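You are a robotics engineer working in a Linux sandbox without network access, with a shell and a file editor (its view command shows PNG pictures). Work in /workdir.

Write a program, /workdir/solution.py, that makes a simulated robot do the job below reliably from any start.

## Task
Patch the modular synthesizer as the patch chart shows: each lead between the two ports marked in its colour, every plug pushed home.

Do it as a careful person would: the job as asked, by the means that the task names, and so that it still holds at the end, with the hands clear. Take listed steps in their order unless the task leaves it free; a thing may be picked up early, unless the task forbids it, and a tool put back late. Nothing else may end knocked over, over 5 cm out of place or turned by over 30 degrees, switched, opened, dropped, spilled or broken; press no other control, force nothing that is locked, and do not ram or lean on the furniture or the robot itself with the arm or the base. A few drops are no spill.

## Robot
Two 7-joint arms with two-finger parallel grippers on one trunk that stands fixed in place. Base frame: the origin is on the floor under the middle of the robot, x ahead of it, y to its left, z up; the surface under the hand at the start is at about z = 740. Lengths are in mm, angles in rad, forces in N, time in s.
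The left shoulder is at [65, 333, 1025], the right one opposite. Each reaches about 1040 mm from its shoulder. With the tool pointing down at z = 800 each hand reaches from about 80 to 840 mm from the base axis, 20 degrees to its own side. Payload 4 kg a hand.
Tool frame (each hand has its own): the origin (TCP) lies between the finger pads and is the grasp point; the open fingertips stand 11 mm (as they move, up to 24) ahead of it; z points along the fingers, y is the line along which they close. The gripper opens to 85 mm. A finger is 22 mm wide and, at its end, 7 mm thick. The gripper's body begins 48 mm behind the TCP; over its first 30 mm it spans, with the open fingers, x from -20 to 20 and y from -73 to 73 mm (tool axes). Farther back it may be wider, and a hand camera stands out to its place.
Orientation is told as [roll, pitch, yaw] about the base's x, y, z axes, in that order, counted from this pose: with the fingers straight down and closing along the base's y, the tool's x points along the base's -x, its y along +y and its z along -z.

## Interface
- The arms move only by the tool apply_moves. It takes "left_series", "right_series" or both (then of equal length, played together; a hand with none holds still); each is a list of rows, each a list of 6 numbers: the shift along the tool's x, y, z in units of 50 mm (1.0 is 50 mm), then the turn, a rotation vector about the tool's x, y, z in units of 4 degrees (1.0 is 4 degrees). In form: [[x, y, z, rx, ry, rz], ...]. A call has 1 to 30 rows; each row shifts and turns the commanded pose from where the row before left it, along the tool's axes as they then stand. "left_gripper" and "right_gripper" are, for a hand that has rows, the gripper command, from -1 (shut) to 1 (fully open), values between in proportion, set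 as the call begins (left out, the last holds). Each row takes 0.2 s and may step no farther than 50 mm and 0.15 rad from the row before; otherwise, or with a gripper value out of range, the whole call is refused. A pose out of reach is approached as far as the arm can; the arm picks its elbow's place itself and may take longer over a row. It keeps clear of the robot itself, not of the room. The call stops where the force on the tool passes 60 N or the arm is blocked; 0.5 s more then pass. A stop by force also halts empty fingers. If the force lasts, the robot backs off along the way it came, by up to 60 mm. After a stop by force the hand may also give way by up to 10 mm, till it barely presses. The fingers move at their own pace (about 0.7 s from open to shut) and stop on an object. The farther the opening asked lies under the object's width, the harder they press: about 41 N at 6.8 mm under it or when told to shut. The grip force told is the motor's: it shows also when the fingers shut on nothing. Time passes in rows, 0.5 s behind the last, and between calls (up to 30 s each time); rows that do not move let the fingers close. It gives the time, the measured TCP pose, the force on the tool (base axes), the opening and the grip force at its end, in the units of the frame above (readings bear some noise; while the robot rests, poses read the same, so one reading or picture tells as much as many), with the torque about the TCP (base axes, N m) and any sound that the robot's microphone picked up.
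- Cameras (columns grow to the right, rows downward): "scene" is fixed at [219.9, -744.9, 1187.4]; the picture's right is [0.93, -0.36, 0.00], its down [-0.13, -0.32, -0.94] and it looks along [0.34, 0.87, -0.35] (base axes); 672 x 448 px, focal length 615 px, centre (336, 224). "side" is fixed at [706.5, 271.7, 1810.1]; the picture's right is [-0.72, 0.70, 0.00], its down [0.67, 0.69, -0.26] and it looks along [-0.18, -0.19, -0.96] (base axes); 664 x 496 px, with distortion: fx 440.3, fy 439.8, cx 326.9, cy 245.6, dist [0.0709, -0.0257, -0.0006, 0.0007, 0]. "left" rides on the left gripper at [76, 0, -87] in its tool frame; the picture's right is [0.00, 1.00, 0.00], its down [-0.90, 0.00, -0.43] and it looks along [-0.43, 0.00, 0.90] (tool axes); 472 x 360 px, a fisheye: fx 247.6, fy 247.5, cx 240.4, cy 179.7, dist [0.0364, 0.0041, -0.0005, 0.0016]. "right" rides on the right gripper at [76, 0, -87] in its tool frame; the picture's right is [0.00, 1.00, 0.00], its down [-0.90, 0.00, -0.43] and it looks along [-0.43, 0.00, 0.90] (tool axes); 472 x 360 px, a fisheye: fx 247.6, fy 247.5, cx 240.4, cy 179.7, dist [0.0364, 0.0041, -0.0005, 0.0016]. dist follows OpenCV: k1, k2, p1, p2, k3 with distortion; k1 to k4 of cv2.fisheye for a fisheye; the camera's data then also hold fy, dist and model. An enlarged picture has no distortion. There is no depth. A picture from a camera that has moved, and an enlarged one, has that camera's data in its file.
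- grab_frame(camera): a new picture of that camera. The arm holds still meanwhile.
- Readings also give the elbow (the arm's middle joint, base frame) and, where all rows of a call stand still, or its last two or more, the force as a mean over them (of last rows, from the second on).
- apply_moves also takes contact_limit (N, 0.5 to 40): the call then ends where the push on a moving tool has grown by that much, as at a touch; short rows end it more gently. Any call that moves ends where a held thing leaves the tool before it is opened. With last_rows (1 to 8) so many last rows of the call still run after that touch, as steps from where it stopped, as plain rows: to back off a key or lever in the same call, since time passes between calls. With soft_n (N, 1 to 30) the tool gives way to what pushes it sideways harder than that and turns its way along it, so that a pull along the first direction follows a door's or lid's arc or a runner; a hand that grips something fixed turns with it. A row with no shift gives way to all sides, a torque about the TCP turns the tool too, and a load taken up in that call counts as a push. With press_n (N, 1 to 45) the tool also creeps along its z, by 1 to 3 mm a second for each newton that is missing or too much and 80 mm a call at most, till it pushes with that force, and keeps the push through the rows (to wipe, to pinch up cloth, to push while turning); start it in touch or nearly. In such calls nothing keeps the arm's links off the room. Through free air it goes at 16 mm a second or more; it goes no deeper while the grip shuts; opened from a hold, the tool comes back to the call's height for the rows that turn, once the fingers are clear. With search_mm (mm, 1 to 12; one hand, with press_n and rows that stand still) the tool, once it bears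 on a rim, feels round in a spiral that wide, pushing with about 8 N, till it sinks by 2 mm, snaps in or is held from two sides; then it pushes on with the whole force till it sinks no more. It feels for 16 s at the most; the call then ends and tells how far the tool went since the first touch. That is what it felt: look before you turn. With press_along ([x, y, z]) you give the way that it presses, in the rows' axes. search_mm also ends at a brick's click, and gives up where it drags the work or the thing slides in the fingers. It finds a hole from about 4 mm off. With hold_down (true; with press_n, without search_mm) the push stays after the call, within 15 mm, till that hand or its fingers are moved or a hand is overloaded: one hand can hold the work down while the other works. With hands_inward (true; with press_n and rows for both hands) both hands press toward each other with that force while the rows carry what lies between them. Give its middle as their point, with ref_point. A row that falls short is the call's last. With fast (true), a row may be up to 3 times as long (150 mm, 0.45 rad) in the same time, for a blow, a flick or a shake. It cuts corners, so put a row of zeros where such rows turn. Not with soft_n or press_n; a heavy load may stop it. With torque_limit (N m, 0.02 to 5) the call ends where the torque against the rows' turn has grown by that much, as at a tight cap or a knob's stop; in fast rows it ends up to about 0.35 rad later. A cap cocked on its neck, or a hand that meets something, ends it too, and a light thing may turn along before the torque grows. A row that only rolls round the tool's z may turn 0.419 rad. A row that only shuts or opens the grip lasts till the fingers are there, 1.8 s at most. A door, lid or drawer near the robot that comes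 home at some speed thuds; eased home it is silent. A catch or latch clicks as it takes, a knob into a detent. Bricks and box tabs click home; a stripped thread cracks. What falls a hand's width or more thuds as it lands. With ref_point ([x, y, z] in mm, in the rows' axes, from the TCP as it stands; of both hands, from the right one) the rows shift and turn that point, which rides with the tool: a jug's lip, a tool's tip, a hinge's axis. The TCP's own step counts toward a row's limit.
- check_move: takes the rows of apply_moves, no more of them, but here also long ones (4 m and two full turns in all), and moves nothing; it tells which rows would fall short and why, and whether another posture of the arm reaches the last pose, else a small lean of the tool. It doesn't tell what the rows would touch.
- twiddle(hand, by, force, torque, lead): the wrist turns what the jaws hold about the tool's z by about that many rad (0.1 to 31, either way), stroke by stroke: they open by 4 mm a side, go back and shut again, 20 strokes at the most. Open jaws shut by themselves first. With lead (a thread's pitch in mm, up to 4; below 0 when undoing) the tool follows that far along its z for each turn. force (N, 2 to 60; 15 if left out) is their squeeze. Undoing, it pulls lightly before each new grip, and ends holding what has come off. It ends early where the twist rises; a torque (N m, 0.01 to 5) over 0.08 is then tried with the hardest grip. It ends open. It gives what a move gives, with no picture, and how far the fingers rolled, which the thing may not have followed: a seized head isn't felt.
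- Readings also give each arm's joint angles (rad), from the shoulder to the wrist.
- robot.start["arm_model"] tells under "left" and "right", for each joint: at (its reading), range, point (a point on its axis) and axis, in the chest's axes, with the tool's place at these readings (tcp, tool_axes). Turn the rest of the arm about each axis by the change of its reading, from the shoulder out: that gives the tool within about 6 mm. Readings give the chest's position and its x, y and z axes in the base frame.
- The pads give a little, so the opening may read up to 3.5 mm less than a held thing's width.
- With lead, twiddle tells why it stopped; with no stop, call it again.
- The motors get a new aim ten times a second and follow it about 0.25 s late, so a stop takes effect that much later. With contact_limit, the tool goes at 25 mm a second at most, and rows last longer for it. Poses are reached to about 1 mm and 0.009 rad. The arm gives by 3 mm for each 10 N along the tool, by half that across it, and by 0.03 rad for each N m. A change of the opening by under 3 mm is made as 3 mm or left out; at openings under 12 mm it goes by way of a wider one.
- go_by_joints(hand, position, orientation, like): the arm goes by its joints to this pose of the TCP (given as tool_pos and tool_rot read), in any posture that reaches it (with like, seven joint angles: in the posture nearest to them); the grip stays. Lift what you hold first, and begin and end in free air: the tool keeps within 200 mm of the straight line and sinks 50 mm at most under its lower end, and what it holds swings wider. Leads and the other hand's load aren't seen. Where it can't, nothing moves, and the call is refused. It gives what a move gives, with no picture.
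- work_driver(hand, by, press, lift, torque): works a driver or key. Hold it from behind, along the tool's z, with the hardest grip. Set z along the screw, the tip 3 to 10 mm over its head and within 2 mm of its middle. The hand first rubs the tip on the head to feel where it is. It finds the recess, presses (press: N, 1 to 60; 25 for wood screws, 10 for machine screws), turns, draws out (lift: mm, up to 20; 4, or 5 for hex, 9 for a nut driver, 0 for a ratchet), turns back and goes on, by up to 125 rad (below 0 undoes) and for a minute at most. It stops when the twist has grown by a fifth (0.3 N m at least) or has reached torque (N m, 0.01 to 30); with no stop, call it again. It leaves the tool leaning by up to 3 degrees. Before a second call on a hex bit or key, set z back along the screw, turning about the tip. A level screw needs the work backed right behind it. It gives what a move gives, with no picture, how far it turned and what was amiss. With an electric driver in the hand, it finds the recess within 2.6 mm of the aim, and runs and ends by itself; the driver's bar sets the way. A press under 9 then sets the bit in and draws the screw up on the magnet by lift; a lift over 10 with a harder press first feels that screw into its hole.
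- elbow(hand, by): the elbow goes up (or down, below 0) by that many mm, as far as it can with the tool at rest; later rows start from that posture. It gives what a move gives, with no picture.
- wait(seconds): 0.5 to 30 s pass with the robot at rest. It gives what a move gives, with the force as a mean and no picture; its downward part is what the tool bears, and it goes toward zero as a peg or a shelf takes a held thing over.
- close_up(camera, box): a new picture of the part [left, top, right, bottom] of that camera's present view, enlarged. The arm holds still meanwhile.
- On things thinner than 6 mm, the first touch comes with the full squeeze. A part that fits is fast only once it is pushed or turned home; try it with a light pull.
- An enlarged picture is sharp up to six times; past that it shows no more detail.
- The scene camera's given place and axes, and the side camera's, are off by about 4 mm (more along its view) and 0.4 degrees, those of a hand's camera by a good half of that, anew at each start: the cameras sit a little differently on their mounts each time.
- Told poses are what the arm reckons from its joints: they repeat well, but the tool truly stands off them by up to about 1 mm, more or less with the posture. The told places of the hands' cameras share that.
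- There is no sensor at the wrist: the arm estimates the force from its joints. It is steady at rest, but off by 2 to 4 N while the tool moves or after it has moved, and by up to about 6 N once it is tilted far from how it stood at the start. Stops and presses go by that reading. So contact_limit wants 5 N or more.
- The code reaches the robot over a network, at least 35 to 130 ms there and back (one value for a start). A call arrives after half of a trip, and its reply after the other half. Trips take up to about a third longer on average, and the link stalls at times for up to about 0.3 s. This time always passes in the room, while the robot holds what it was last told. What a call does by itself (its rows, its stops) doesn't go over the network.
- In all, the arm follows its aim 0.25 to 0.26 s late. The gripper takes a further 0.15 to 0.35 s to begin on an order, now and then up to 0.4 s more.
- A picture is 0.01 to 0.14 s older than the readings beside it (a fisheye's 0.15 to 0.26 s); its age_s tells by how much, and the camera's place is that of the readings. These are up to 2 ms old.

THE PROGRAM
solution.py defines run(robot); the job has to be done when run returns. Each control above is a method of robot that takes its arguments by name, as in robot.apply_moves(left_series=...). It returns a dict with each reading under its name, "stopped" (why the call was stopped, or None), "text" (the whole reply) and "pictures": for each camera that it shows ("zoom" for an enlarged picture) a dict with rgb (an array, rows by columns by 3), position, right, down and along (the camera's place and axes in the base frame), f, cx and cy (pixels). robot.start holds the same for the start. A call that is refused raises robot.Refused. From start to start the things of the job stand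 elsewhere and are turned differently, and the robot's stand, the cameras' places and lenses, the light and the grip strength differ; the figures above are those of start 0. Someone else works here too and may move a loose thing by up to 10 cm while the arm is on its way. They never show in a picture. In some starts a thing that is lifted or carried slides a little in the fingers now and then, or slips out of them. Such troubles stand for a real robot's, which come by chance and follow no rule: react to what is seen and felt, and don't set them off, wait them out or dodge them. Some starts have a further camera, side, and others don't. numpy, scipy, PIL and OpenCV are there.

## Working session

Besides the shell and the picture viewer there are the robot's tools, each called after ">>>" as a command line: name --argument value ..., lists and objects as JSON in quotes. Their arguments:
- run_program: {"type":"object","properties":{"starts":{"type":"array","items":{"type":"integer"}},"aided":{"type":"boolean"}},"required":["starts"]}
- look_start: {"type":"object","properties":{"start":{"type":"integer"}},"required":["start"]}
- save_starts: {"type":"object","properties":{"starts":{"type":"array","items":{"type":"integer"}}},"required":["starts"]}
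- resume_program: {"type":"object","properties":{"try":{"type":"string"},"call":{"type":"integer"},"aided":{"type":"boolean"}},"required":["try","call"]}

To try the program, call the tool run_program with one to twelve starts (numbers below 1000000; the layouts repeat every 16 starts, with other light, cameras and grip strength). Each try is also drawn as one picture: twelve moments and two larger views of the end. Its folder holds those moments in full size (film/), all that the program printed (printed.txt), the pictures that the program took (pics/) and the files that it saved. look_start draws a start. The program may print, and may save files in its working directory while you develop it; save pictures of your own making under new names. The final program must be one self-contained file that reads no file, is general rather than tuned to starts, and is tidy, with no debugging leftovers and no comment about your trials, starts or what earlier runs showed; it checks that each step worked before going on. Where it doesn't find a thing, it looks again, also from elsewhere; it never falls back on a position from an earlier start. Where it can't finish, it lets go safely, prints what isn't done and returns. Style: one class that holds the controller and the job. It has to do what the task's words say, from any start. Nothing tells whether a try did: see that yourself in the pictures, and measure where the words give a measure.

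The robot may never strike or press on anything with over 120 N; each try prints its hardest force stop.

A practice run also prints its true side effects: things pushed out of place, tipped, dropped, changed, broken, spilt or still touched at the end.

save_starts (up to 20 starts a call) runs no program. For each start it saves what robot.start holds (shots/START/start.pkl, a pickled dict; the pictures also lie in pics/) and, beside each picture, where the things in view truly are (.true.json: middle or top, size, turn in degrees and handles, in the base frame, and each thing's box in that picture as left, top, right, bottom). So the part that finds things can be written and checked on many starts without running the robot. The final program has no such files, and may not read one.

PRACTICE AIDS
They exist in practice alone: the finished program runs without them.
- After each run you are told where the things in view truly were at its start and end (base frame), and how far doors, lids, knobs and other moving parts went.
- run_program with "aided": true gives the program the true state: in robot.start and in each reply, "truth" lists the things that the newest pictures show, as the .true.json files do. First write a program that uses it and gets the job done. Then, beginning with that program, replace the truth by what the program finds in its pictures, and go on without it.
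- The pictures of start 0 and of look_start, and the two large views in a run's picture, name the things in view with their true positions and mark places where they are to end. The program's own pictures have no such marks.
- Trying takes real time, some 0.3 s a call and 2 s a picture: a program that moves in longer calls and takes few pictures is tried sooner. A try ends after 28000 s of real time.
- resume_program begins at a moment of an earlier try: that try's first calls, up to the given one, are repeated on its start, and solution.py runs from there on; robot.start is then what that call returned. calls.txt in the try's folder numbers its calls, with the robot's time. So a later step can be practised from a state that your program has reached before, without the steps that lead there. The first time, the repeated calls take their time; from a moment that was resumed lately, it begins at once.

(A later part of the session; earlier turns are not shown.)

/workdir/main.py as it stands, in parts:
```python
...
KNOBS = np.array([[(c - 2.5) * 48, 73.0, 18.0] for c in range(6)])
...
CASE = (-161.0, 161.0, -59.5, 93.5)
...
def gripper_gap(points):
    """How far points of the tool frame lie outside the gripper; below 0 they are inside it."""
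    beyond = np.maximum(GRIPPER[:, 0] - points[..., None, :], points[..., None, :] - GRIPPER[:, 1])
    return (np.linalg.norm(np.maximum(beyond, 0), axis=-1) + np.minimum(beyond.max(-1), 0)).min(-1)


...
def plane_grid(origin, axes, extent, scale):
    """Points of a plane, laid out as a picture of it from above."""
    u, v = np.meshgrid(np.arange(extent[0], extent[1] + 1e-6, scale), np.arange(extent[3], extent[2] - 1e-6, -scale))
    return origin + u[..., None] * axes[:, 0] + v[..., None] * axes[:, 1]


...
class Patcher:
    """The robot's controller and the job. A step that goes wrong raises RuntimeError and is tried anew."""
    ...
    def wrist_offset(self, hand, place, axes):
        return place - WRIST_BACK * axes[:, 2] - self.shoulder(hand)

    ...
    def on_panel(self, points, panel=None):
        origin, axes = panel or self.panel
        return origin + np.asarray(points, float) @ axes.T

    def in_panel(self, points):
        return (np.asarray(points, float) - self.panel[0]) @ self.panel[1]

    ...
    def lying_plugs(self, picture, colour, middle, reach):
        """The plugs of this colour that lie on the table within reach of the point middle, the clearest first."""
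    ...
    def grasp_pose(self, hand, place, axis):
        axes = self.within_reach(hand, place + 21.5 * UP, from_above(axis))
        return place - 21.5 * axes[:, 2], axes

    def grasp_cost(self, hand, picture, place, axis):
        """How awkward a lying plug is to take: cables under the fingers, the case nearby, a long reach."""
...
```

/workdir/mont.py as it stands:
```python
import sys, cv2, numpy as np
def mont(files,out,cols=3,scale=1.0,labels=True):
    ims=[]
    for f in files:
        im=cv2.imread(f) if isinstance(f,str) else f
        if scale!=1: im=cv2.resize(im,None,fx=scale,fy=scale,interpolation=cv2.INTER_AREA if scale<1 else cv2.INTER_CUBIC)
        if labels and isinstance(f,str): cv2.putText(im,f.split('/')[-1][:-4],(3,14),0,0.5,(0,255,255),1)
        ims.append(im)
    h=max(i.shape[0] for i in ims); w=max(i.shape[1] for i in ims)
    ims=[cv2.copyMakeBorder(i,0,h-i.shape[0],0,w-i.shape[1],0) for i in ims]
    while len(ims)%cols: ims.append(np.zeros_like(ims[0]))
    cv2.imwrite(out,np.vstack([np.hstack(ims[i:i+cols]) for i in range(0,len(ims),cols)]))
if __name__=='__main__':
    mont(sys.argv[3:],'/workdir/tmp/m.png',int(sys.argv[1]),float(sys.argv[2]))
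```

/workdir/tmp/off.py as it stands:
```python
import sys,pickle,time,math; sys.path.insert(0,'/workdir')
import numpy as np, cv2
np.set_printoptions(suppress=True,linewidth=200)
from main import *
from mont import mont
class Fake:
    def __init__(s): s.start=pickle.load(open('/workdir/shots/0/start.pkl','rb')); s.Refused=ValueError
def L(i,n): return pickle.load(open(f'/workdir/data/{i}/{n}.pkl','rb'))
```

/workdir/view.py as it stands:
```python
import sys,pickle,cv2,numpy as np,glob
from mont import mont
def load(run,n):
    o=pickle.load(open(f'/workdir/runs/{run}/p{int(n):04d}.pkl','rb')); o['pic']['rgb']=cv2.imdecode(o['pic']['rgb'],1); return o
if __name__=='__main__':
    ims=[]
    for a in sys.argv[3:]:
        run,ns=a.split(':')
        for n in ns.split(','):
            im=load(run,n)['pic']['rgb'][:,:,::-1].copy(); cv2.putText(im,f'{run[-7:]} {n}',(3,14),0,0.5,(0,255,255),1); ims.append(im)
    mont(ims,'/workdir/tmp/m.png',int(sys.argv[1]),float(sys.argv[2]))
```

```bash
cd /workdir && cut -c1-230 runs/022_start0/log.txt | head -130
```

```text
1 t1 apply |l n3 [ 450.2  300.  1079.6] w85.1 F[ 1.  0. -0.] q[ 1.   0.4  1.3  1.6 -0.4  1.5 -2.8] el[ 153.  202. 1415.] |r n3 [ 450.  -149.8 1079.5] w85.1 F[-1.  3. -2.] q[ 0.1  0.3 -0.4  1.4  0.1  1.4  2.6] el[ 188. -320. 1426.]
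2 t14 go_by |r n0 [ 379.3 -149.8  980.2] w85.1 F[-0.  2. -0.] q[ 0.5  0.2  0.7  2.3  2.1 -1.1 -0.8] el[ 148. -291. 1434.] 
3 close_up {'camera': 'right', 'box': [128, 200, 351, 295]}
## calib right True [-2.3 -1.8  1.8]
4 t23 go_by |l n0 [380.2 149.7 980.3] w85.1 F[ 4. -1. -0.] q[ 0.5  0.2  0.8  2.3  2.  -1.2 -0.8] el[ 149.  285. 1434.] 
5 close_up {'camera': 'left', 'box': [128, 199, 351, 293]}
## calib left True [-1.1 -0.3 -2.6]
6 t25 apply |r n6 [ 400.2 -260.1 1050.6] w85.1 F[ 0.  2. -1.] q[ 0.8  0.1  0.9  1.9  2.8 -1.3 -1.5] el[  87. -315. 1445.] 
7 t27 apply |l n9 [479.6 210.1 999.7] w85.1 F[ 2. -1.  1.] q[ 0.8  0.   0.8  2.3  2.1 -0.5 -1.6] el[  81.  320. 1445.] 
8 grab_frame {'camera': 'left'}
9 t29 apply |l n3 [465.8 155.2 984. ] w85.1 F[ 2. -2.  0.] q[ 1.2  0.1  0.9  2.2  2.5 -0.3 -2.4] el[  82.  298. 1444.] 
10 grab_frame {'camera': 'left'}
11 close_up {'camera': 'left', 'box': [110, 44, 369, 223]}
## panel [570.   93.7 788.5] -9.0 [0.4 0.6]
12 t33 apply |l n6 [ 529.9  224.5 1013.9] w85.1 F[ 4. -2.  1.] q[ 0.6  0.2  0.8  2.5  1.  -0.9 -0.6] el[ 151.  280. 1433.] MARGIN j4 0.06 
13 grab_frame {'camera': 'left'}
14 close_up {'camera': 'left', 'box': [97, 2, 312, 157]}
15 t34 apply |l n2 [ 550.   193.2 1009.2] w85.1 F[ 2. -2.  2.] q[ 0.8  0.3  0.9  2.4  0.8 -0.8 -0.6] el[ 154.  241. 1425.] MARGIN j4 0.08 
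16 grab_frame {'camera': 'left'}
17 close_up {'camera': 'left', 'box': [92, 5, 320, 163]}
18 t36 apply |r n3 [ 449.5 -229.9 1069.8] w39.6 F[-0.  2. -2.] q[ 0.7  0.2  0.9  1.7  2.7 -1.4 -1.5] el[ 132. -276. 1436.] 
19 t43 go_by |l n0 [ 549.9  348.3 1020.2] w85.1 F[ 1.  0. -1.] q[ 0.5  0.5  0.8  1.4  2.8 -1.4 -1.2] el[ 259.  241. 1385.] 
20 grab_frame {'camera': 'left'}
## lying red 290 0.80 [508.8 347.4 743.7] err [-6.5 -1.9 -0.3] tilt 90; 0.79 [473.3 328.7 743.7] err [-7.  -1.6 -0.3] tilt 90;
21 close_up {'camera': 'left', 'box': [207, 58, 330, 174]}
## lying red 60 0.94 [473.1 328.4 743.7] err [-7.2 -1.9 -0.3] tilt 90; 0.92 [508.4 347.6 743.7] err [-6.8 -1.8 -0.3] tilt 90;
## lying blue 290 0.63 [564.1 320.6 743.7] err [-5.8 -2.9 -0.3] tilt 90; 0.63 [604.1 322.1 743.7] err [-5.9 -2.4 -0.3] tilt 90;
22 close_up {'camera': 'left', 'box': [168, 40, 293, 159]}
## lying blue 60 0.92 [563.4 321.8 743.7] err [-6.5 -1.7 -0.3] tilt 90; 0.92 [603.6 322.6 743.7] err [-6.4 -1.9 -0.3] tilt 90;
## lying orange 290 0.80 [677.9 307.6 743.7] err [-6.  -2.9 -0.3] tilt 90; 0.79 [638.1 307.8 743.7] err [-5.9 -2.7 -0.3] tilt 90;
23 close_up {'camera': 'left', 'box': [97, 31, 215, 153]}
## lying orange 60 0.94 [637.5 307.9 743.7] err [-6.5 -2.6 -0.3] tilt 90; 0.94 [677.4 307.8 743.7] err [-6.6 -2.7 -0.3] tilt 90;
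## lying black 290 0.73 [723.5 353.2 743.7] no truth; 0.71 [762.3 360.9 743.7] no truth;
24 close_up {'camera': 'left', 'box': [76, 64, 189, 178]}
## lying black 60 0.67 [721.6 359.1 743.7] no truth; 0.65 [760.  368.7 743.7] no truth;
25 t46 apply |l n5 [ 450.1  319.1 1070.5] w40.0 F[ 1. -1. -1.] q[ 0.5  0.2  0.9  1.6  2.7 -1.4 -1.3] el[ 151.  292. 1434.] 
26 t48 go_by |r n0 [ 550.2 -170.6 1019.4] w39.6 F[-1.  2. -1.] q[ 0.7  0.6  0.8  1.3  2.8 -1.4 -1.6] el[ 239. -179. 1375.] 
27 grab_frame {'camera': 'right'}
## lying yellow 290 0.79 [ 480.1 -116.3  743.7] err [-0.7  0.9 -0.3] tilt 90; 0.74 [ 447.1 -138.7  743.7] err [-0.8  0.5 -0.3] tilt 90;
28 close_up {'camera': 'right', 'box': [130, 22, 253, 145]}
## lying yellow 60 0.93 [ 479.6 -118.4  743.7] err [-1.2 -1.1 -0.3] tilt 90; 0.92 [ 446.7 -141.2  743.7] err [-1.2 -2.  -0.3] tilt 90;
## lying green 290 0.78 [ 643.3 -119.8  743.7] err [-0.7  1.7 -0.3] tilt 90; 0.77 [ 603.2 -120.6  743.7] err [-0.8  0.9 -0.3] tilt 90;
29 close_up {'camera': 'right', 'box': [242, 25, 363, 147]}
## lying green 60 0.94 [ 643.3 -122.6  743.7] err [-0.7 -1.1 -0.3] tilt 90; 0.93 [ 603.1 -123.   743.7] err [-0.9 -1.5 -0.3] tilt 90;
## lying purple 290 0.80 [ 701.7 -166.5  743.7] no truth; 0.79 [ 739.6 -152.8  743.7] no truth;
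30 close_up {'camera': 'right', 'box': [279, 58, 394, 174]}
## lying purple 60 0.96 [ 739.  -155.3  743.7] no truth; 0.95 [ 701.2 -168.5  743.7] no truth;
## order ['red', 'yellow', 'blue', 'purple', 'orange', 'green', 'black'] {'red': [(0, 0), (1, 0)], 'yellow': [(0, 1), (2, 0)], 'blue': [(1, 1), (3, 0)], 'green': [(2, 1), (4, 1)], 'purple': [(3, 1), (5, 1)], 'orange': [(3, 2), (4,
## STEP red {'left': None, 'right': None}
31 t51 apply |r n5 [ 449.6 -230.5 1071. ] w39.6 F[ 1.  3. -2.] q[ 0.7  0.2  0.8  1.7  2.7 -1.3 -1.5] el[ 128. -284. 1438.] 
32 t60 go_by |l n0 [ 472.9  328.3 1030. ] w40.0 F[-1.  0.  2.] q[ 0.7  0.4  1.   1.6  2.8 -1.3  1.4] el[ 184.  231. 1415.] 
33 t61 apply |l n6 [473.  329.2 865. ] w20.7 F[-0.  1. -0.] q[ 0.6  0.6  0.9  1.9  2.6 -0.9  1.6] el[ 262.  204. 1372.] 
34 close_up {'camera': 'left', 'box': [138, 40, 351, 245]}
## lying red 60 0.90 [514.  345.6 743.7] err [-1.3 -3.8 -0.3] tilt 90; 0.90 [478.6 326.3 743.7] err [-1.7 -4.1 -0.3] tilt 90;
35 t64 apply |l n6 [478.6 325.4 774.4] w20.7 F[-1.  1.  1.] q[ 0.5  0.8  0.7  2.   2.4 -0.7  1.8] el[ 323.  198. 1325.] 
36 t66 apply |l n12 [479.6 325.8 766.3] w20.7 F[-0. -0.  2.] q[ 0.5  0.8  0.7  2.   2.4 -0.7  1.8] el[ 329.  199. 1321.] stopped in row 9 (left hand): the force on the tool changed by as much as was asked; the commanded pose now l
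37 t67 apply |l n12 [479.7 325.6 766.3] w20.7 F[ 0. -1.  1.] q[ 0.5  0.8  0.7  2.   2.4 -0.7  1.8] el[ 329.  199. 1321.] stopped in row 3 (left hand): the force on the tool changed by as much as was asked; the commanded pose now l
38 t68 apply |l n2 [478.6 326.  768.4] w20.7 F[-0. -1.  0.] q[ 0.5  0.8  0.7  2.   2.4 -0.7  1.8] el[ 327.  200. 1323.] 
39 t69 apply |l n1 [478.6 326.  768.4] w8.9 F[-0. -1.  0.] q[ 0.5  0.8  0.7  2.   2.4 -0.7  1.8] el[ 327.  200. 1323.] 
40 t71 apply |l n6 [479.1 326.  815.3] w8.9 F[1. 0. 1.] q[ 0.5  0.7  0.8  1.9  2.5 -0.8  1.7] el[ 297.  199. 1347.] 
41 t75 apply |l n16 [ 478.4  325.  1144.3] w8.9 F[ 2.  1. -1.] q[ 0.7  0.3  1.   1.3  2.8 -1.7  1.4] el[ 177.  243. 1419.] 
42 t76 apply |l n3 [ 420.1  300.8 1144.9] w8.9 F[ 0.  0. -2.] q[ 0.9  0.2  1.   1.4  3.  -1.6  1.2] el[ 107.  280. 1440.] MARGIN j5 0.04 
## STEP red {'left': 'across', 'right': None}
43 t86 go_by |l n0 [ 399.8   84.7 1165.4] w8.9 F[ 1. -0.  0.] q[ 1.3  0.3  1.   1.2  2.8 -1.8 -1.9] el[ 110.  192. 1419.] 
44 t90 go_by |r n0 [ 399.9 -169.8  934.7] w39.6 F[-1.  2. -1.] q[ 0.   0.5  0.4  2.2  2.  -1.3 -0.4] el[ 269. -336. 1390.] 
45 t91 apply |r n4 [ 354.9 -103.3  870.1] w39.6 F[ 0.  2. -2.] q[ 0.1  0.6  0.2  2.4  1.7 -1.1 -0.1] el[ 313. -311. 1361.] 
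46 close_up {'camera': 'right', 'box': [233, 19, 402, 162]}
47 t92 apply |r n4 [ 445.4 -102.9  870. ] w39.6 F[ 0.  1. -1.] q[ 0.1  0.7  0.2  2.1  1.8 -1.1 -0.4] el[ 335. -308. 1343.] 
48 close_up {'camera': 'right', 'box': [76, 19, 245, 162]}
## dangling [393.    1.5 867. ] lean [-2.6  2.9] 0.89 err [-0.1  0.6 -1.5] tilt 4
49 t94 apply |r n5 [394.3 -45.6 904.9] w39.6 F[ 1.  4. -3.] q[ 0.2  0.6  0.2  2.2  1.7 -1.1 -0.4] el[ 297. -287. 1370.] 
50 close_up {'camera': 'right', 'box': [184, 138, 290, 239]}
51 t96 apply |r n6 [393.3 -11.3 884.7] w39.6 F[ 1.  3. -4.] q[ 0.3  0.6  0.1  2.2  1.6 -1.  -0.4] el[ 305. -264. 1360.] 
52 t97 apply |r n1 [393.3 -11.3 884.7] w8.9 F[ 1.  3. -4.] q[ 0.3  0.6  0.1  2.2  1.6 -1.  -0.4] el[ 305. -264. 1360.] 
## STEP red {'left': 'across', 'right': 'upright'}
53 t100 apply |l n8 [ 400.1  125.1 1014.8] w8.9 F[ 2.  0. -0.] q[ 0.7  0.2  0.8  2.   2.2 -1.3 -1. ] el[ 148.  269. 1432.] |r n8 [ 400.1  -58.5 1004.2] w8.9 F[ 1.  3. -3.] q[ 0.2  0.3  0.2  2.1  1.9 -1.1 -0.8] el[ 193. -306. 1423.
54 t102 apply |l n9 [399.5  28.4 880.1] w8.9 F[ 3. -2. -0.] q[ 0.4  0.8  0.5  2.2  1.5 -1.4 -0.2] el[ 335.  205. 1318.] |r n9 [ 400.6  -58.2 1075.3] w8.9 F[-1.  3. -2.] q[ 0.2  0.2  0.2  2.   2.1 -1.2 -1.1] el[ 143. -316. 1437.] 
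55 t103 apply |l n1 [399.5  28.4 880.2] w40.7 F[ 3. -2. -0.] q[ 0.4  0.8  0.5  2.2  1.5 -1.4 -0.2] el[ 335.  205. 1318.] 
56 t105 apply |l n5 [400.1 105.  890.5] w40.3 F[ 1. -1. -2.] q[ 0.4  0.7  0.6  2.2  1.8 -1.4 -0.3] el[ 311.  237. 1349.] 
57 t107 wait 
## STEP red {'left': None, 'right': 'upright'}
58 t108 apply |l n3 [355.1 103.4 869.8] w40.3 F[ 3. -2. -0.] q[ 0.4  0.7  0.6  2.4  1.7 -1.4 -0.1] el[ 322.  233. 1340.] 
59 close_up {'camera': 'left', 'box': [78, 18, 246, 160]}
60 t109 apply |l n3 [444.9 102.6 869.9] w40.3 F[ 4. -0. -2.] q[ 0.4  0.8  0.6  2.1  1.7 -1.4 -0.3] el[ 340.  228. 1322.] 
61 close_up {'camera': 'left', 'box': [234, 18, 403, 161]}
## dangling [394.8  -2.7 870.8] lean [ 1.2 -6. ] 0.81 err [-3.2 -1.9  5.4] tilt 6
62 t111 apply |l n5 [394.3  45.9 906.3] w40.3 F[ 3.  0. -1.] q[ 0.5  0.7  0.6  2.3  1.6 -1.4 -0.3] el[ 304.  217. 1348.] 
63 close_up {'camera': 'left', 'box': [187, 136, 292, 240]}
64 t112 apply |l n5 [393.7  12.4 886.9] w40.7 F[ 3. -1. -1.] q[ 0.5  0.7  0.5  2.2  1.5 -1.4 -0.2] el[ 311.  195. 1334.] 
65 t114 apply |l n1 [393.7  12.5 886.9] w8.9 F[ 3. -1. -1.] q[ 0.5  0.7  0.5  2.2  1.5 -1.4 -0.2] el[ 311.  195. 1334.] 
## STEP red {'left': 'upright', 'right': 'upright'}
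66 t116 apply |l n7 [449.8  75.1 955. ] w8.9 F[ 2. -2.  1.] q[ 0.7  0.3  0.7  2.4  1.2 -0.9 -0.6] el[ 174.  237. 1419.] MARGIN j4 0.08 |r n7 [449.5 -75.  954.8] w8.9 F[ 0.  2. -1.] q[ 0.4  0.3  0.2  2.4  1.1 -0.8 -0.5] el[ 182. -2
67 t118 apply |l n9 [543.  233.7 944.4] w8.9 F[ 3. -3.  1.] q[ 0.7  0.4  0.8  2.5  0.7 -0.8 -0.6] el[ 199.  223. 1407.] MARGIN j4 0.05 |r n9 [540.5  69.5 891.9] w8.9 F[ 2.  2. -1.] q[ 1.5  0.8  0.8  2.  -0.2 -0.2 -0.6] el[  90.  -
68 close_up {'camera': 'left', 'box': [219, 162, 383, 288]}
## register left (0, 0) 7.9 [626.1 206.2 793.1] [-0.3  0.6]
## azimuth -10 held err [-1.8 -3.4  4.9] tilt 1
69 t121 apply |l n12 [615.2 209.5 844.7] w8.9 F[ 2. -1.  1.] q[ 0.6  0.8  0.7  2.3  0.6 -1.  -0.7] el[ 318.  154. 1307.] 
70 t132 apply |l n5 [612.7 214.  824.3] w8.9 F[ 4. -1.  1.] q[ 0.5  0.9  0.6  2.3  0.5 -1.2 -0.6] el[ 353.  159. 1274.] the left tool went since the first touch: [-2.5, 4.4, -15.0] / heard: snap / stopped in row 5 (left hand): it 
71 t133 wait 
## press 30 0.0 off [-1.3  3.6  1.4] rot [-1.9 -2.  -0.7]
72 t134 apply |l n1 [612.6 214.  824.3] w19.6 F[ 4. -1.  0.] q[ 0.5  0.9  0.6  2.3  0.5 -1.2 -0.6] el[ 353.  159. 1274.] 
73 t135 apply |l n3 [590.4 218.5 852.5] w19.6 F[ 3. -0. -0.] q[ 0.6  0.8  0.7  2.4  0.6 -1.  -0.6] el[ 315.  165. 1316.] MARGIN j4 0.15 
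74 t137 apply |l n9 [547.6 234.1 930.4] w19.6 F[ 3. -2.  1.] q[ 0.6  0.5  0.8  2.5  0.7 -0.8 -0.6] el[ 221.  219. 1397.] MARGIN j4 0.05 
75 t141 apply |l n13 [ 449.9  317.8 1070.5] w39.6 F[ 1.  1. -0.] q[ 0.5  0.2  0.9  1.6  2.6 -1.4 -1.3] el[ 153.  286. 1433.] 
## STEP red {'left': None, 'right': 'upright'}
76 t143 apply |r n5 [536.1 157.6 898.7] w8.9 F[-0.  0. -2.] q[ 1.7  1.1  1.1  1.6 -0.1  0.4 -1.1] el[  24.   43. 1217.] 
77 close_up {'camera': 'right', 'box': [143, 158, 404, 297]}
## register right (1, 0) 7.7 [618.8 165.4 789.7] [ 0.1 -0.1]
## azimuth 10 held err [0.  0.8 0.2] tilt 2
78 t146 apply |r n9 [606.1 164.7 841.2] w8.9 F[ 1.  1. -2.] q[ 1.5  1.2  1.   1.4 -0.1  0.3 -1.1] el[ 102.   59. 1180.] 
79 t150 apply |r n5 [605.6 164.8 819. ] w8.9 F[0. 1. 0.] q[ 1.5  1.3  1.   1.4 -0.1  0.3 -1.2] el[  90.   72. 1147.] the right tool went since the first touch: [-1.1, -0.1, -10.0] / heard: snap / stopped in row 5 (right hand): it 
80 t151 wait 
## press 30 0.0 off [-0.3 -0.2 -0.5] rot [ 0.2 -1.1 -0.1]
81 t152 apply |r n1 [605.5 164.8 819. ] w19.6 F[ 0.  1. -0.] q[ 1.5  1.3  1.   1.4 -0.1  0.3 -1.2] el[  90.   72. 1147.] 
82 t154 apply |r n3 [580.9 164.6 848.8] w19.6 F[-0.  2. -3.] q[ 1.6  1.2  1.   1.5 -0.1  0.3 -1.1] el[  69.   62. 1178.] 
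83 t155 apply |r n5 [536.8 162.5 894.7] w19.6 F[-1.  2. -3.] q[ 1.7  1.1  1.1  1.5 -0.1  0.4 -1.1] el[  27.   44. 1214.] 
84 t163 apply |r n15 [449.3 -74.4 955.3] w19.6 F[ 0.  3. -1.] q[-0.7  0.6 -1.2  2.4  3.1  0.3 -2.3] el[ 250. -489. 1365.] MARGIN j5 0.00 
85 t165 apply |r n8 [ 450.5 -231.3 1069.6] w40.3 F[-2.  3. -2.] q[-0.7  0.3 -0.9  1.6  3.1 -1.2 -1.9] el[ 138. -408. 1431.] MARGIN j5 -0.01 
## STEP yellow {'left': None, 'right': None}
86 t178 go_by |r n0 [ 447.1 -141.  1030.4] w40.3 F[ 0.  1. -2.] q[ 1.1  0.4  1.   1.6  2.8 -1.4  2.1] el[ 142. -170. 1405.] 
87 t180 apply |r n6 [ 446.7 -142.4  864.9] w20.4 F[-2.  1. -1.] q[ 1.   0.6  0.9  1.9  2.5 -0.9  2.3] el[ 196. -119. 1363.] 
88 close_up {'camera': 'right', 'box': [133, 38, 351, 247]}
## lying yellow 60 0.90 [ 479.5 -115.2  745. ] err [-1.4  2.1  1. ] tilt 90; 0.89 [ 446.5 -137.9  745. ] err [-1.3  1.3  1. ] tilt 90;
89 t181 apply |r n2 [ 479.1 -114.5  866.3] w20.4 F[0. 1. 0.] q[ 1.   0.7  0.9  1.7  2.5 -1.   2.2] el[ 212.  -97. 1341.] 
90 close_up {'camera': 'right', 'box': [133, 36, 351, 247]}
## lying yellow 20 0.90 [ 479.4 -115.   745. ] err [-1.4  2.2  1. ] tilt 90;
91 t183 apply |r n6 [ 479.5 -115.   775.3] w20.4 F[-1.  1. -1.] q[ 0.9  0.8  0.7  1.8  2.4 -0.8  2.3] el[ 254.  -79. 1301.] 
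92 t186 apply |r n12 [ 480.1 -114.2  764.6] w20.4 F[-2.  2.  0.] q[ 0.9  0.9  0.7  1.8  2.4 -0.8  2.4] el[ 259.  -74. 1294.] stopped in row 11 (right hand): the force on the tool changed by as much as was asked; the commanded pose
93 t187 apply |r n12 [ 480.1 -114.2  764.6] w20.4 F[-2.  2.  0.] q[ 0.9  0.9  0.7  1.8  2.4 -0.8  2.4] el[ 259.  -74. 1294.] stopped in row 3 (right hand): the force on the tool changed by as much as was asked; the commanded pose 
94 t188 apply |r n2 [ 480.1 -114.4  766.8] w20.4 F[-2.  2. -2.] q[ 0.9  0.9  0.7  1.8  2.4 -0.8  2.4] el[ 258.  -75. 1295.] 
```

View /workdir/runs/022_start0/film.png

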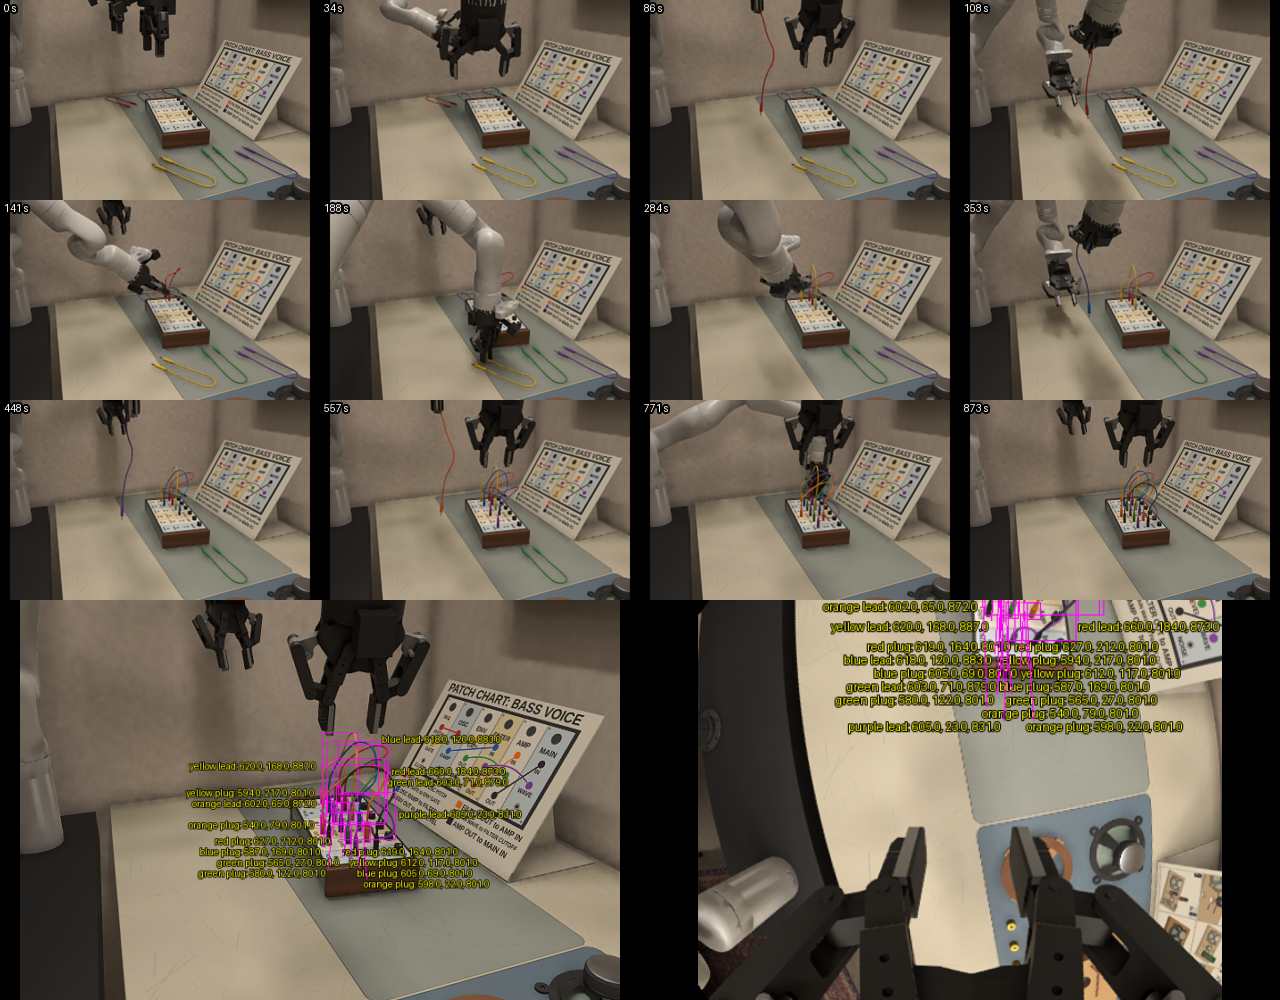

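```bash
cd /workdir && for s in 0 11 9; do echo "== $s"; grep -n -B3 -A6 "TROUBLE" runs/022_start$s/log.txt | cut -c1-330; done | head -90
```

```text
== 0
385-294 t611 apply |l n10 [461.5 101.8 987.2] w19.6 F[ 3. -3.  0.] q[ 1.6  0.2  1.1  2.5 -0.2 -0.4 -0.1] el[  64.  234. 1435.] MARGIN j4 0.04 
386-295 t613 apply |l n13 [ 459.9  169.6 1011.5] w39.6 F[ 2. -2. -0.] q[ 1.7 -0.3  1.3  2.3  0.8  0.2 -0.3] el[  88.  439. 1430.] the left upper arm leant on something, up to 31 N / stops so far: 1 / stopped in row 6 (left hand): the arm was blocked (upper arm on something outside); the commanded pose is now the measured one
387-296 t614 wait the left upper arm leant on something, up to 8 N / stops so far: 1
388:## TROUBLE a move was stopped: stopped in row 6 (left hand): the arm was blocked (upper arm on something outside); the commanded pose is now the measured one
389-## STEP orange {'left': None, 'right': 'upright'}
390-297 t616 apply |r n5 [522.5 -19.  896.8] w8.9 F[ 0.  1. -3.] q[ 1.1  0.6  0.5  2.3 -0.  -0.6 -0.3] el[ 181. -124. 1371.] the left upper arm leant on something, up to 8 N / stops so far: 1
391-298 close_up {'camera': 'right', 'box': [77, 115, 319, 280]}
392-## register right (4, 0) 5.4 [597.7  22.4 789.8] [-0.1  0.1]
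393-## azimuth 35 held err [0.1 0.6 0.3] tilt 2
394-299 t618 apply |r n9 [586.9  17.7 841.7] w8.9 F[-2.  2. -1.] q[ 0.9  0.8  0.4  2.1  0.1 -0.6 -0.4] el[ 244.  -90. 1318.] the left upper arm leant on something, up to 8 N / stops so far: 1
--
402-306 t633 apply |r n8 [ 449.9 -231.  1070. ] w40.3 F[-0.  1. -2.] q[ 0.3  0.2  0.4  1.7  2.8 -1.3 -1.6] el[ 128. -312. 1440.] the left upper arm leant on something, up to 9 N / stops so far: 1
403-## STEP green {'left': None, 'right': None}
404-307 t635 apply |l n9 [ 460.2  165.1 1009.7] w39.6 F[ 2. -4. -1.] q[ 1.8 -0.2  1.3  2.3  0.7  0.2 -0.3] el[  89.  424. 1434.] the left upper arm leant on something, up to 82 N / hardest press of base, trunk or arm so far: 82 N / stops so far: 2 / stopped in row 2 (left hand): the arm was blocked (upper arm on something outsid
405:## TROUBLE a move was stopped: stopped in row 2 (left hand): the arm was blocked (upper arm on something outside); the commanded pose is now the measured one
406-## STEP green {'left': None, 'right': None}
407-308 t641 go_by |l n0 [ 555.4  353.7 1020.1] w39.6 F[0. 1. 0.] q[ 0.4  0.5  0.8  1.3  2.8 -1.4 -1.2] el[ 266.  245. 1382.] hardest press of base, trunk or arm so far: 82 N / stops so far: 2
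408-309 grab_frame {'camera': 'left'}
409-310 t643 apply |l n5 [ 449.9  323.6 1069.4] w39.6 F[-1. -0. -3.] q[ 0.4  0.2  0.8  1.6  2.7 -1.4 -1.3] el[ 151.  295. 1434.] hardest press of base, trunk or arm so far: 82 N / stops so far: 2
410-311 t645 go_by |r n0 [ 555.8 -166.7 1019.6] w40.7 F[ 0. -0. -2.] q[ 0.7  0.6  0.8  1.2  2.7 -1.4 -1.6] el[ 244. -176. 1370.] hardest press of base, trunk or arm so far: 82 N / stops so far: 2
411-312 grab_frame {'camera': 'right'}
== 11
313-238 t503 apply |l n5 [496.2  79.7 893.9] w19.7 F[ 1. -2.  2.] q[ 1.4  0.7  0.8  2.4 -0.6 -0.5 -0.3] el[ 100.   71. 1354.] hardest press of base, trunk or arm so far: 43 N
314-239 t507 apply |l n15 [475.8 189.9 975.4] w40.3 F[-1. -1.  1.] q[-0.9  0.3 -1.3  2.3  0.9  0.2 -0.4] el[ 128.  436. 1426.] the left upper arm leant on something, up to 22 N / hardest press of base, trunk or arm so far: 43 N / stops so far: 1 / stopped in row 7 (left hand): the arm was blocked (upper arm on something outside)
315-240 t508 wait the left upper arm leant on something, up to 10 N / hardest press of base, trunk or arm so far: 43 N / stops so far: 1
316:## TROUBLE a move was stopped: stopped in row 7 (left hand): the arm was blocked (upper arm on something outside); the commanded pose is now the measured one
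317-## STEP purple {'left': None, 'right': 'upright'}
318-241 t510 apply |r n3 [509.9 -44.7 895. ] w8.7 F[-1. -1.  2.] q[ 1.4  0.7  0.9  2.4  0.1 -0.6 -0.7] el[ 105.  -53. 1339.] the left upper arm leant on something, up to 21 N / hardest press of base, trunk or arm so far: 43 N / stops so far: 1
319-242 close_up {'camera': 'right', 'box': [74, 123, 275, 239]}
320-## register right (5, 1) 0.9 [588.9 -21.3 789.4] [0.1 0.2]
321-## azimuth 10 held no truth
322-243 t512 apply |r n9 [576.5 -24.  841. ] w8.7 F[-2.  0.  2.] q[ 1.2  0.9  0.8  2.1  0.1 -0.5 -0.8] el[ 177.  -25. 1290.] the left upper arm leant on something, up to 18 N / hardest press of base, trunk or arm so far: 43 N / stops so far: 1
--
511-393 t826 apply |l n7 [450.4  74.8 954.9] w8.7 F[ 1. -1. -1.] q[ 0.7  0.3  0.7  2.4  1.2 -0.9 -0.6] el[ 175.  238. 1419.] MARGIN j4 0.09 |r n7 [450.2 -75.2 954.9] w8.7 F[-1. -0.  3.] q[ 0.4  0.3  0.3  2.4  1.1 -0.8 -0.5] el[ 181. -283. 1425.] MARGIN j4 0.09 hardest press of base, trunk or arm so far: 43 N / stops so far: 1
512-394 t831 apply |l n12 [447.8  68.4 961.1] w8.7 F[-1. -2. -2.] q[-0.5  0.5 -1.   2.4  0.6 -0.4  0.1] el[ 217.  429. 1402.] MARGIN j4 0.13 |r n12 [450.3 -75.7 955.1] w8.7 F[-0. -0.  3.] q[ 0.4  0.3  0.3  2.4  1.1 -0.8 -0.5] el[ 180. -283. 1425.] MARGIN j4 0.09 the left upper arm leant on something, up to 88 N / hardest press o
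513-395 t833 wait hardest press of base, trunk or arm so far: 86 N / stops so far: 2
514:## TROUBLE a move was stopped: stopped in row 1 (left hand): the arm was blocked (upper arm on something outside); the commanded pose is now the measured one
515-## STEP black {'left': 'upright', 'right': 'upright'}
516-396 t836 apply |l n12 [469.4  15.5 893.6] w8.7 F[-1. -1. -0.] q[ 1.2  0.6  0.   2.1 -1.6 -0.8  0.5] el[ 166.  103. 1363.] |r n12 [ 535.5 -136.2  894.3] w8.7 F[-2. -1.  4.] q[ 0.4  0.6  0.3  2.4  0.8 -0.9 -0.4] el[ 275. -256. 1379.] MARGIN j4 0.15 hardest press of base, trunk or arm so far: 86 N / stops so far: 2
517-397 close_up {'camera': 'left', 'box': [80, 112, 314, 210]}
518-## register left (4, 2) 1.3 [551.2  22.4 789. ] [0.2 0.4]
519-## azimuth 0 held no truth
520-398 t839 apply |l n9 [538.7  21.  841. ] w8.7 F[-1. -1.  1.] q[ 1.   0.8  0.1  2.  -1.4 -0.7  0.4] el[ 221.   81. 1324.] hardest press of base, trunk or arm so far: 86 N / stops so far: 2
== 9
```

```bash
cd /workdir && grep -n -A40 "STEP orange" runs/022_start6/log.txt | cut -c1-260 | head -50; python3 - <<'E'
import pickle,numpy as np
np.set_printoptions(suppress=True,precision=2,linewidth=200)
s=pickle.load(open('shots/0/start.pkl','rb'))
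for h in ('left',):
    a=s['arm_model'][h]
    for k in a: print(k, np.array(a[k]))
E
```

```text
332:## STEP orange {'left': None, 'right': None}
333-252 t507 go_by |l n0 [ 777.4  230.3 1029.7] w39.6 F[-1. -1.  2.] q[ 0.3  0.9  0.5  0.6  2.7 -1.5  1.5] el[ 384.  247. 1281.] 
334-253 t509 apply |l n6 [776.6 229.9 867.4] w20.8 F[-1.  0.  1.] q[ 0.3  1.1  0.5  0.6  2.6 -1.4  1.5] el[ 430.  235. 1200.] 
335-254 close_up {'camera': 'left', 'box': [140, 64, 320, 223]}
336-## lying orange 60 0.90 [777.9 227.8 743.8] err [ 2.   0.3 -0.2] tilt 90; 0.90 [817.8 230.4 743.8] err [ 1.9 -0.1 -0.2] tilt 90;
337-255 t512 apply |l n6 [777.  227.6 774.9] w20.8 F[-1.  0.  0.] q[ 0.2  1.3  0.5  0.5  2.6 -1.4  1.5] el[ 456.  237. 1133.] 
338-256 t513 apply |l n12 [777.1 227.3 773.2] w20.8 F[-0. -1.  1.] q[ 0.2  1.3  0.5  0.5  2.6 -1.4  1.5] el[ 456.  237. 1132.] stopped in row 6 (left hand): the force on the tool changed by as much as was asked; the commanded pose now lies on the row's line, a
339-257 t515 apply |l n12 [776.9 227.4 773.3] w20.8 F[-1. -1.  1.] q[ 0.2  1.3  0.5  0.5  2.6 -1.4  1.5] el[ 456.  237. 1131.] stopped in row 6 (left hand): the force on the tool changed by as much as was asked; the commanded pose now lies on the row's line, a
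340-258 t516 apply |l n2 [776.6 227.1 774.8] w20.8 F[-1. -1. -0.] q[ 0.2  1.3  0.5  0.5  2.6 -1.4  1.5] el[ 455.  236. 1134.] 
341-259 t518 apply |l n1 [776.6 227.2 775.1] w0.0 F[-1. -1. -0.] q[ 0.2  1.3  0.5  0.5  2.6 -1.4  1.5] el[ 455.  236. 1134.] 
342-260 t519 apply |l n1 [776.7 227.2 775.1] w20.8 F[-1. -1. -1.] q[ 0.2  1.3  0.5  0.5  2.6 -1.4  1.5] el[ 455.  236. 1134.] 
343-## TROUBLE the orange plug was missed on the table
344-261 t520 apply |l n3 [777.2 228.4 816. ] w20.8 F[-0. -1.  0.] q[ 0.2  1.3  0.6  0.4  2.6 -1.5  1.5] el[ 453.  241. 1148.] 
345-262 t523 apply |l n12 [ 774.4  230.2 1029.4] w20.8 F[ 0. -1.  0.] q[ 0.3  0.9  0.6  0.6  2.6 -1.4  1.5] el[ 377.  236. 1285.] 
346:## STEP orange {'left': None, 'right': None}
347-263 t532 go_by |l n0 [ 629.6  359.3 1020.1] w20.8 F[-1. -1.  1.] q[ 0.3  0.7  0.7  1.   2.7 -1.5 -1.3] el[ 328.  267. 1343.] 
348-264 grab_frame {'camera': 'left'}
349-## lying orange 290 0.80 [819.1 232.5 743.8] err [ 3.1  2.  -0.2] tilt 90; 0.75 [778.5 237.6 743.8] err [ 2.6 10.1 -0.2] tilt 90;
350-265 close_up {'camera': 'left', 'box': [63, 0, 172, 106]}
351-## lying orange 60 0.97 [818.4 232.7 743.8] err [ 2.5  2.2 -0.2] tilt 90; 0.87 [778.6 229.3 743.8] err [ 2.7  1.8 -0.2] tilt 90;
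352-266 t541 go_by |l n0 [ 778.4  229.6 1030. ] w20.8 F[-2. -1.  0.] q[ 0.3  0.9  0.5  0.6  2.7 -1.5  1.5] el[ 384.  246. 1280.] 
353-267 t543 apply |l n6 [777.  230.6 864.9] w20.8 F[-1. -2.  0.] q[ 0.3  1.1  0.5  0.6  2.6 -1.4  1.5] el[ 431.  234. 1199.] 
354-268 close_up {'camera': 'left', 'box': [140, 67, 319, 224]}
355-## lying orange 60 0.90 [778.  227.7 743.8] err [ 2.1  0.2 -0.2] tilt 90; 0.90 [817.9 230.3 743.8] err [ 2.  -0.2 -0.2] tilt 90;
356-269 t545 apply |l n6 [777.8 227.1 777.9] w21.2 F[-1. -1.  5.] q[ 0.2  1.3  0.5  0.5  2.6 -1.4  1.5] el[ 456.  238. 1134.] 
357-270 t547 apply |l n12 [777.7 227.4 776.8] w20.8 F[-0. -0.  2.] q[ 0.2  1.3  0.5  0.5  2.6 -1.4  1.5] el[ 456.  238. 1133.] stopped in row 7 (left hand): the force on the tool changed by as much as was asked; the commanded pose now lies on the row's line, a
358-271 t549 apply |l n12 [777.5 227.2 776.9] w20.8 F[-2. -1.  3.] q[ 0.2  1.3  0.5  0.5  2.6 -1.4  1.5] el[ 456.  238. 1133.] stopped in row 6 (left hand): the force on the tool changed by as much as was asked; the commanded pose now lies on the row's line, a
359-272 t550 apply |l n2 [777.3 226.9 777.8] w20.8 F[-1. -1.  0.] q[ 0.2  1.3  0.5  0.5  2.6 -1.4  1.5] el[ 456.  236. 1133.] 
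360-273 t552 apply |l n1 [777.2 227.  777.8] w0.0 F[-1. -2. -0.] q[ 0.2  1.3  0.5  0.5  2.6 -1.4  1.5] el[ 455.  236. 1133.] 
361-274 t553 apply |l n1 [777.5 227.2 778.5] w20.8 F[ 0. -1.  1.] q[ 0.2  1.3  0.5  0.5  2.6 -1.4  1.5] el[ 456.  236. 1133.] 
362-## TROUBLE the orange plug was missed on the table
363-275 t554 apply |l n3 [776.5 227.9 814.4] w20.8 F[-0. -2. -0.] q[ 0.2  1.3  0.6  0.4  2.6 -1.5  1.5] el[ 452.  240. 1147.] 
364-276 t557 apply |l n13 [ 777.   229.7 1030.4] w20.8 F[-1. -1. -1.] q[ 0.3  0.9  0.6  0.6  2.6 -1.5  1.5] el[ 384.  240. 1278.] 
365:## STEP orange {'left': None, 'right': None}
366-277 t566 go_by |l n0 [ 629.7  359.7 1020.1] w20.8 F[-1. -1.  0.] q[ 0.3  0.7  0.7  1.   2.7 -1.5 -1.3] el[ 328.  267. 1343.] 
367-278 grab_frame {'camera': 'left'}
368-## lying orange 290 0.81 [779.4 229.3 743.8] err [ 3.5  1.8 -0.2] tilt 90; 0.78 [819.7 231.9 743.8] err [ 3.8  1.4 -0.2] tilt 90;
369-279 close_up {'camera': 'left', 'box': [83, 0, 199, 101]}
370-## lying orange 60 0.96 [778.5 229.2 743.8] err [ 2.7  1.7 -0.2] tilt 90; 0.96 [818.5 231.9 743.8] err [ 2.6  1.4 -0.2] tilt 90;
371-280 t575 go_by |l n0 [ 777.9  228.9 1030.3] w20.8 F[-0. -0. -0.] q[ 0.3  0.9  0.5  0.6  2.7 -1.4  1.5] el[ 382.  244. 1282.] 
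372-281 t577 apply |l n6 [776.4 230.4 864.8] w20.8 F[-1. -0. -0.] q[ 0.3  1.1  0.5  0.6  2.6 -1.4  1.5] el[ 432.  235. 1198.] 
373-282 close_up {'camera': 'left', 'box': [142, 66, 322, 224]}
374-## lying orange 60 0.90 [777.8 227.8 743.8] err [ 1.9  0.3 -0.2] tilt 90; 0.90 [817.7 230.4 743.8] err [ 1.8 -0.1 -0.2] tilt 90;
375-283 t579 apply |l n6 [777.7 227.8 777.3] w20.8 F[-0. -2.  3.] q[ 0.2  1.3  0.5  0.5  2.6 -1.4  1.5] el[ 455.  236. 1135.] 
376-284 t581 apply |l n12 [778.7 227.6 776.4] w20.8 F[ 0. -1.  1.] q[ 0.2  1.3  0.5  0.5  2.6 -1.4  1.5] el[ 457.  238. 1131.] stopped in row 6 (left hand): the force on the tool changed by as much as was asked; the commanded pose now lies on the row's line, a
377-285 t582 apply |l n2 [777.  228.  777.7] w20.4 F[ 1. -0.  1.] q[ 0.2  1.3  0.5  0.5  2.6 -1.4  1.5] el[ 455.  236. 1135.] 
378-286 t584 apply |l n1 [776.9 227.7 777.2] w0.0 F[-1. -0.  0.] q[ 0.2  1.3  0.5  0.5  2.6 -1.4  1.5] el[ 455.  236. 1135.] 
379-287 t585 apply |l n1 [777.1 227.8 777.7] w20.8 F[ 1. -1.  1.] q[ 0.2  1.3  0.5  0.5  2.6 -1.4  1.5] el[ 455.  236. 1134.] 
380-## TROUBLE the orange plug was missed on the table
381-288 t586 apply |l n3 [777.6 227.8 815.3] w20.8 F[-2. -2. -0.] q[ 0.2  1.3  0.6  0.4  2.6 -1.5  1.5] el[ 453.  241. 1146.] 
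at [ 1.    0.36  1.34  1.6  -0.36  1.45 -2.78]
range [[-3.05  3.05]
 [-2.2   2.2 ]
 [-3.05  3.05]
 [ 0.03  2.53]
 [-3.05  3.05]
 [-2.04  2.04]
 [-3.05  3.05]]
point [[  60.   330.  -128.4]
 [  64.5  332.9    0. ]
 [ 110.2  273.   196.6]
 [ 152.3  204.1  390.9]
 [ 348.   271.2  365.2]
 [ 446.6  308.1  353.2]
 [ 447.7  307.6  185.8]]
axis [[ 0.    0.   -1.  ]
 [ 0.84  0.54  0.  ]
 [ 0.19 -0.3   0.93]
 [-0.29  0.89  0.35]
 [ 0.93  0.35 -0.11]
 [-0.35  0.94 -0.  ]
 [ 0.01 -0.   -1.  ]]
slides [False False False False False False False]
tcp [448.5 307.3  43.8]
tool_axes [[-1.   -0.   -0.01]
 [-0.    1.   -0.  ]
 [ 0.01 -0.   -1.  ]]
```

```bash
cd /workdir && grep "## panel" runs/022_start6/log.txt; python3 view.py 2 1.0 022_start6:254,264; cat > tmp/g1.py <<'E'
from off import *
import view
o=view.load('022_start6',254)
P=Patcher(Fake()); P.panel=o['panel']
pic=o['pic']
for s,place,axis in P.lying_plugs(pic,'orange',np.array([777,228,744.]),60):
    tool,axes=P.grasp_pose('left',place,axis)
    case = plane_grid(*P.panel, CASE, 4.0).reshape(-1, 3)
    print(place,axis,P.in_panel(place),'lean',np.degrees(np.arccos(-axes[2,2])),'gap',gripper_gap((case-tool)@axes).min(),gripper_gap((P.on_panel(KNOBS)-tool)@axes).min(),P.grasp_cost('left',pic,place,axis), np.linalg.norm(P.wrist_offset('left',tool,axes)))
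E
cd tmp && python3 g1.py
```

```text
## panel [652.5 105.4 790.9] 1.0 [-0.2 -0. ]
[777.86585299 227.82143684 743.81644858] [ 0.06745912 -0.99772204  0.        ] [-120.97776545  130.14288173  -44.82355254] lean 3.99999999999995 gap -8.948616583547519 2.898049264469492 3.784956001254397 699.7144744000805
[817.77889392 230.43566022 743.81644858] [ 0.07153868 -0.99743783  0.        ] [-122.85489439  170.09737242  -44.81577911] lean 9.999999999999975 gap 11.739502235234552 19.001556270345063 4.587940865497783 704.1287652687133
```

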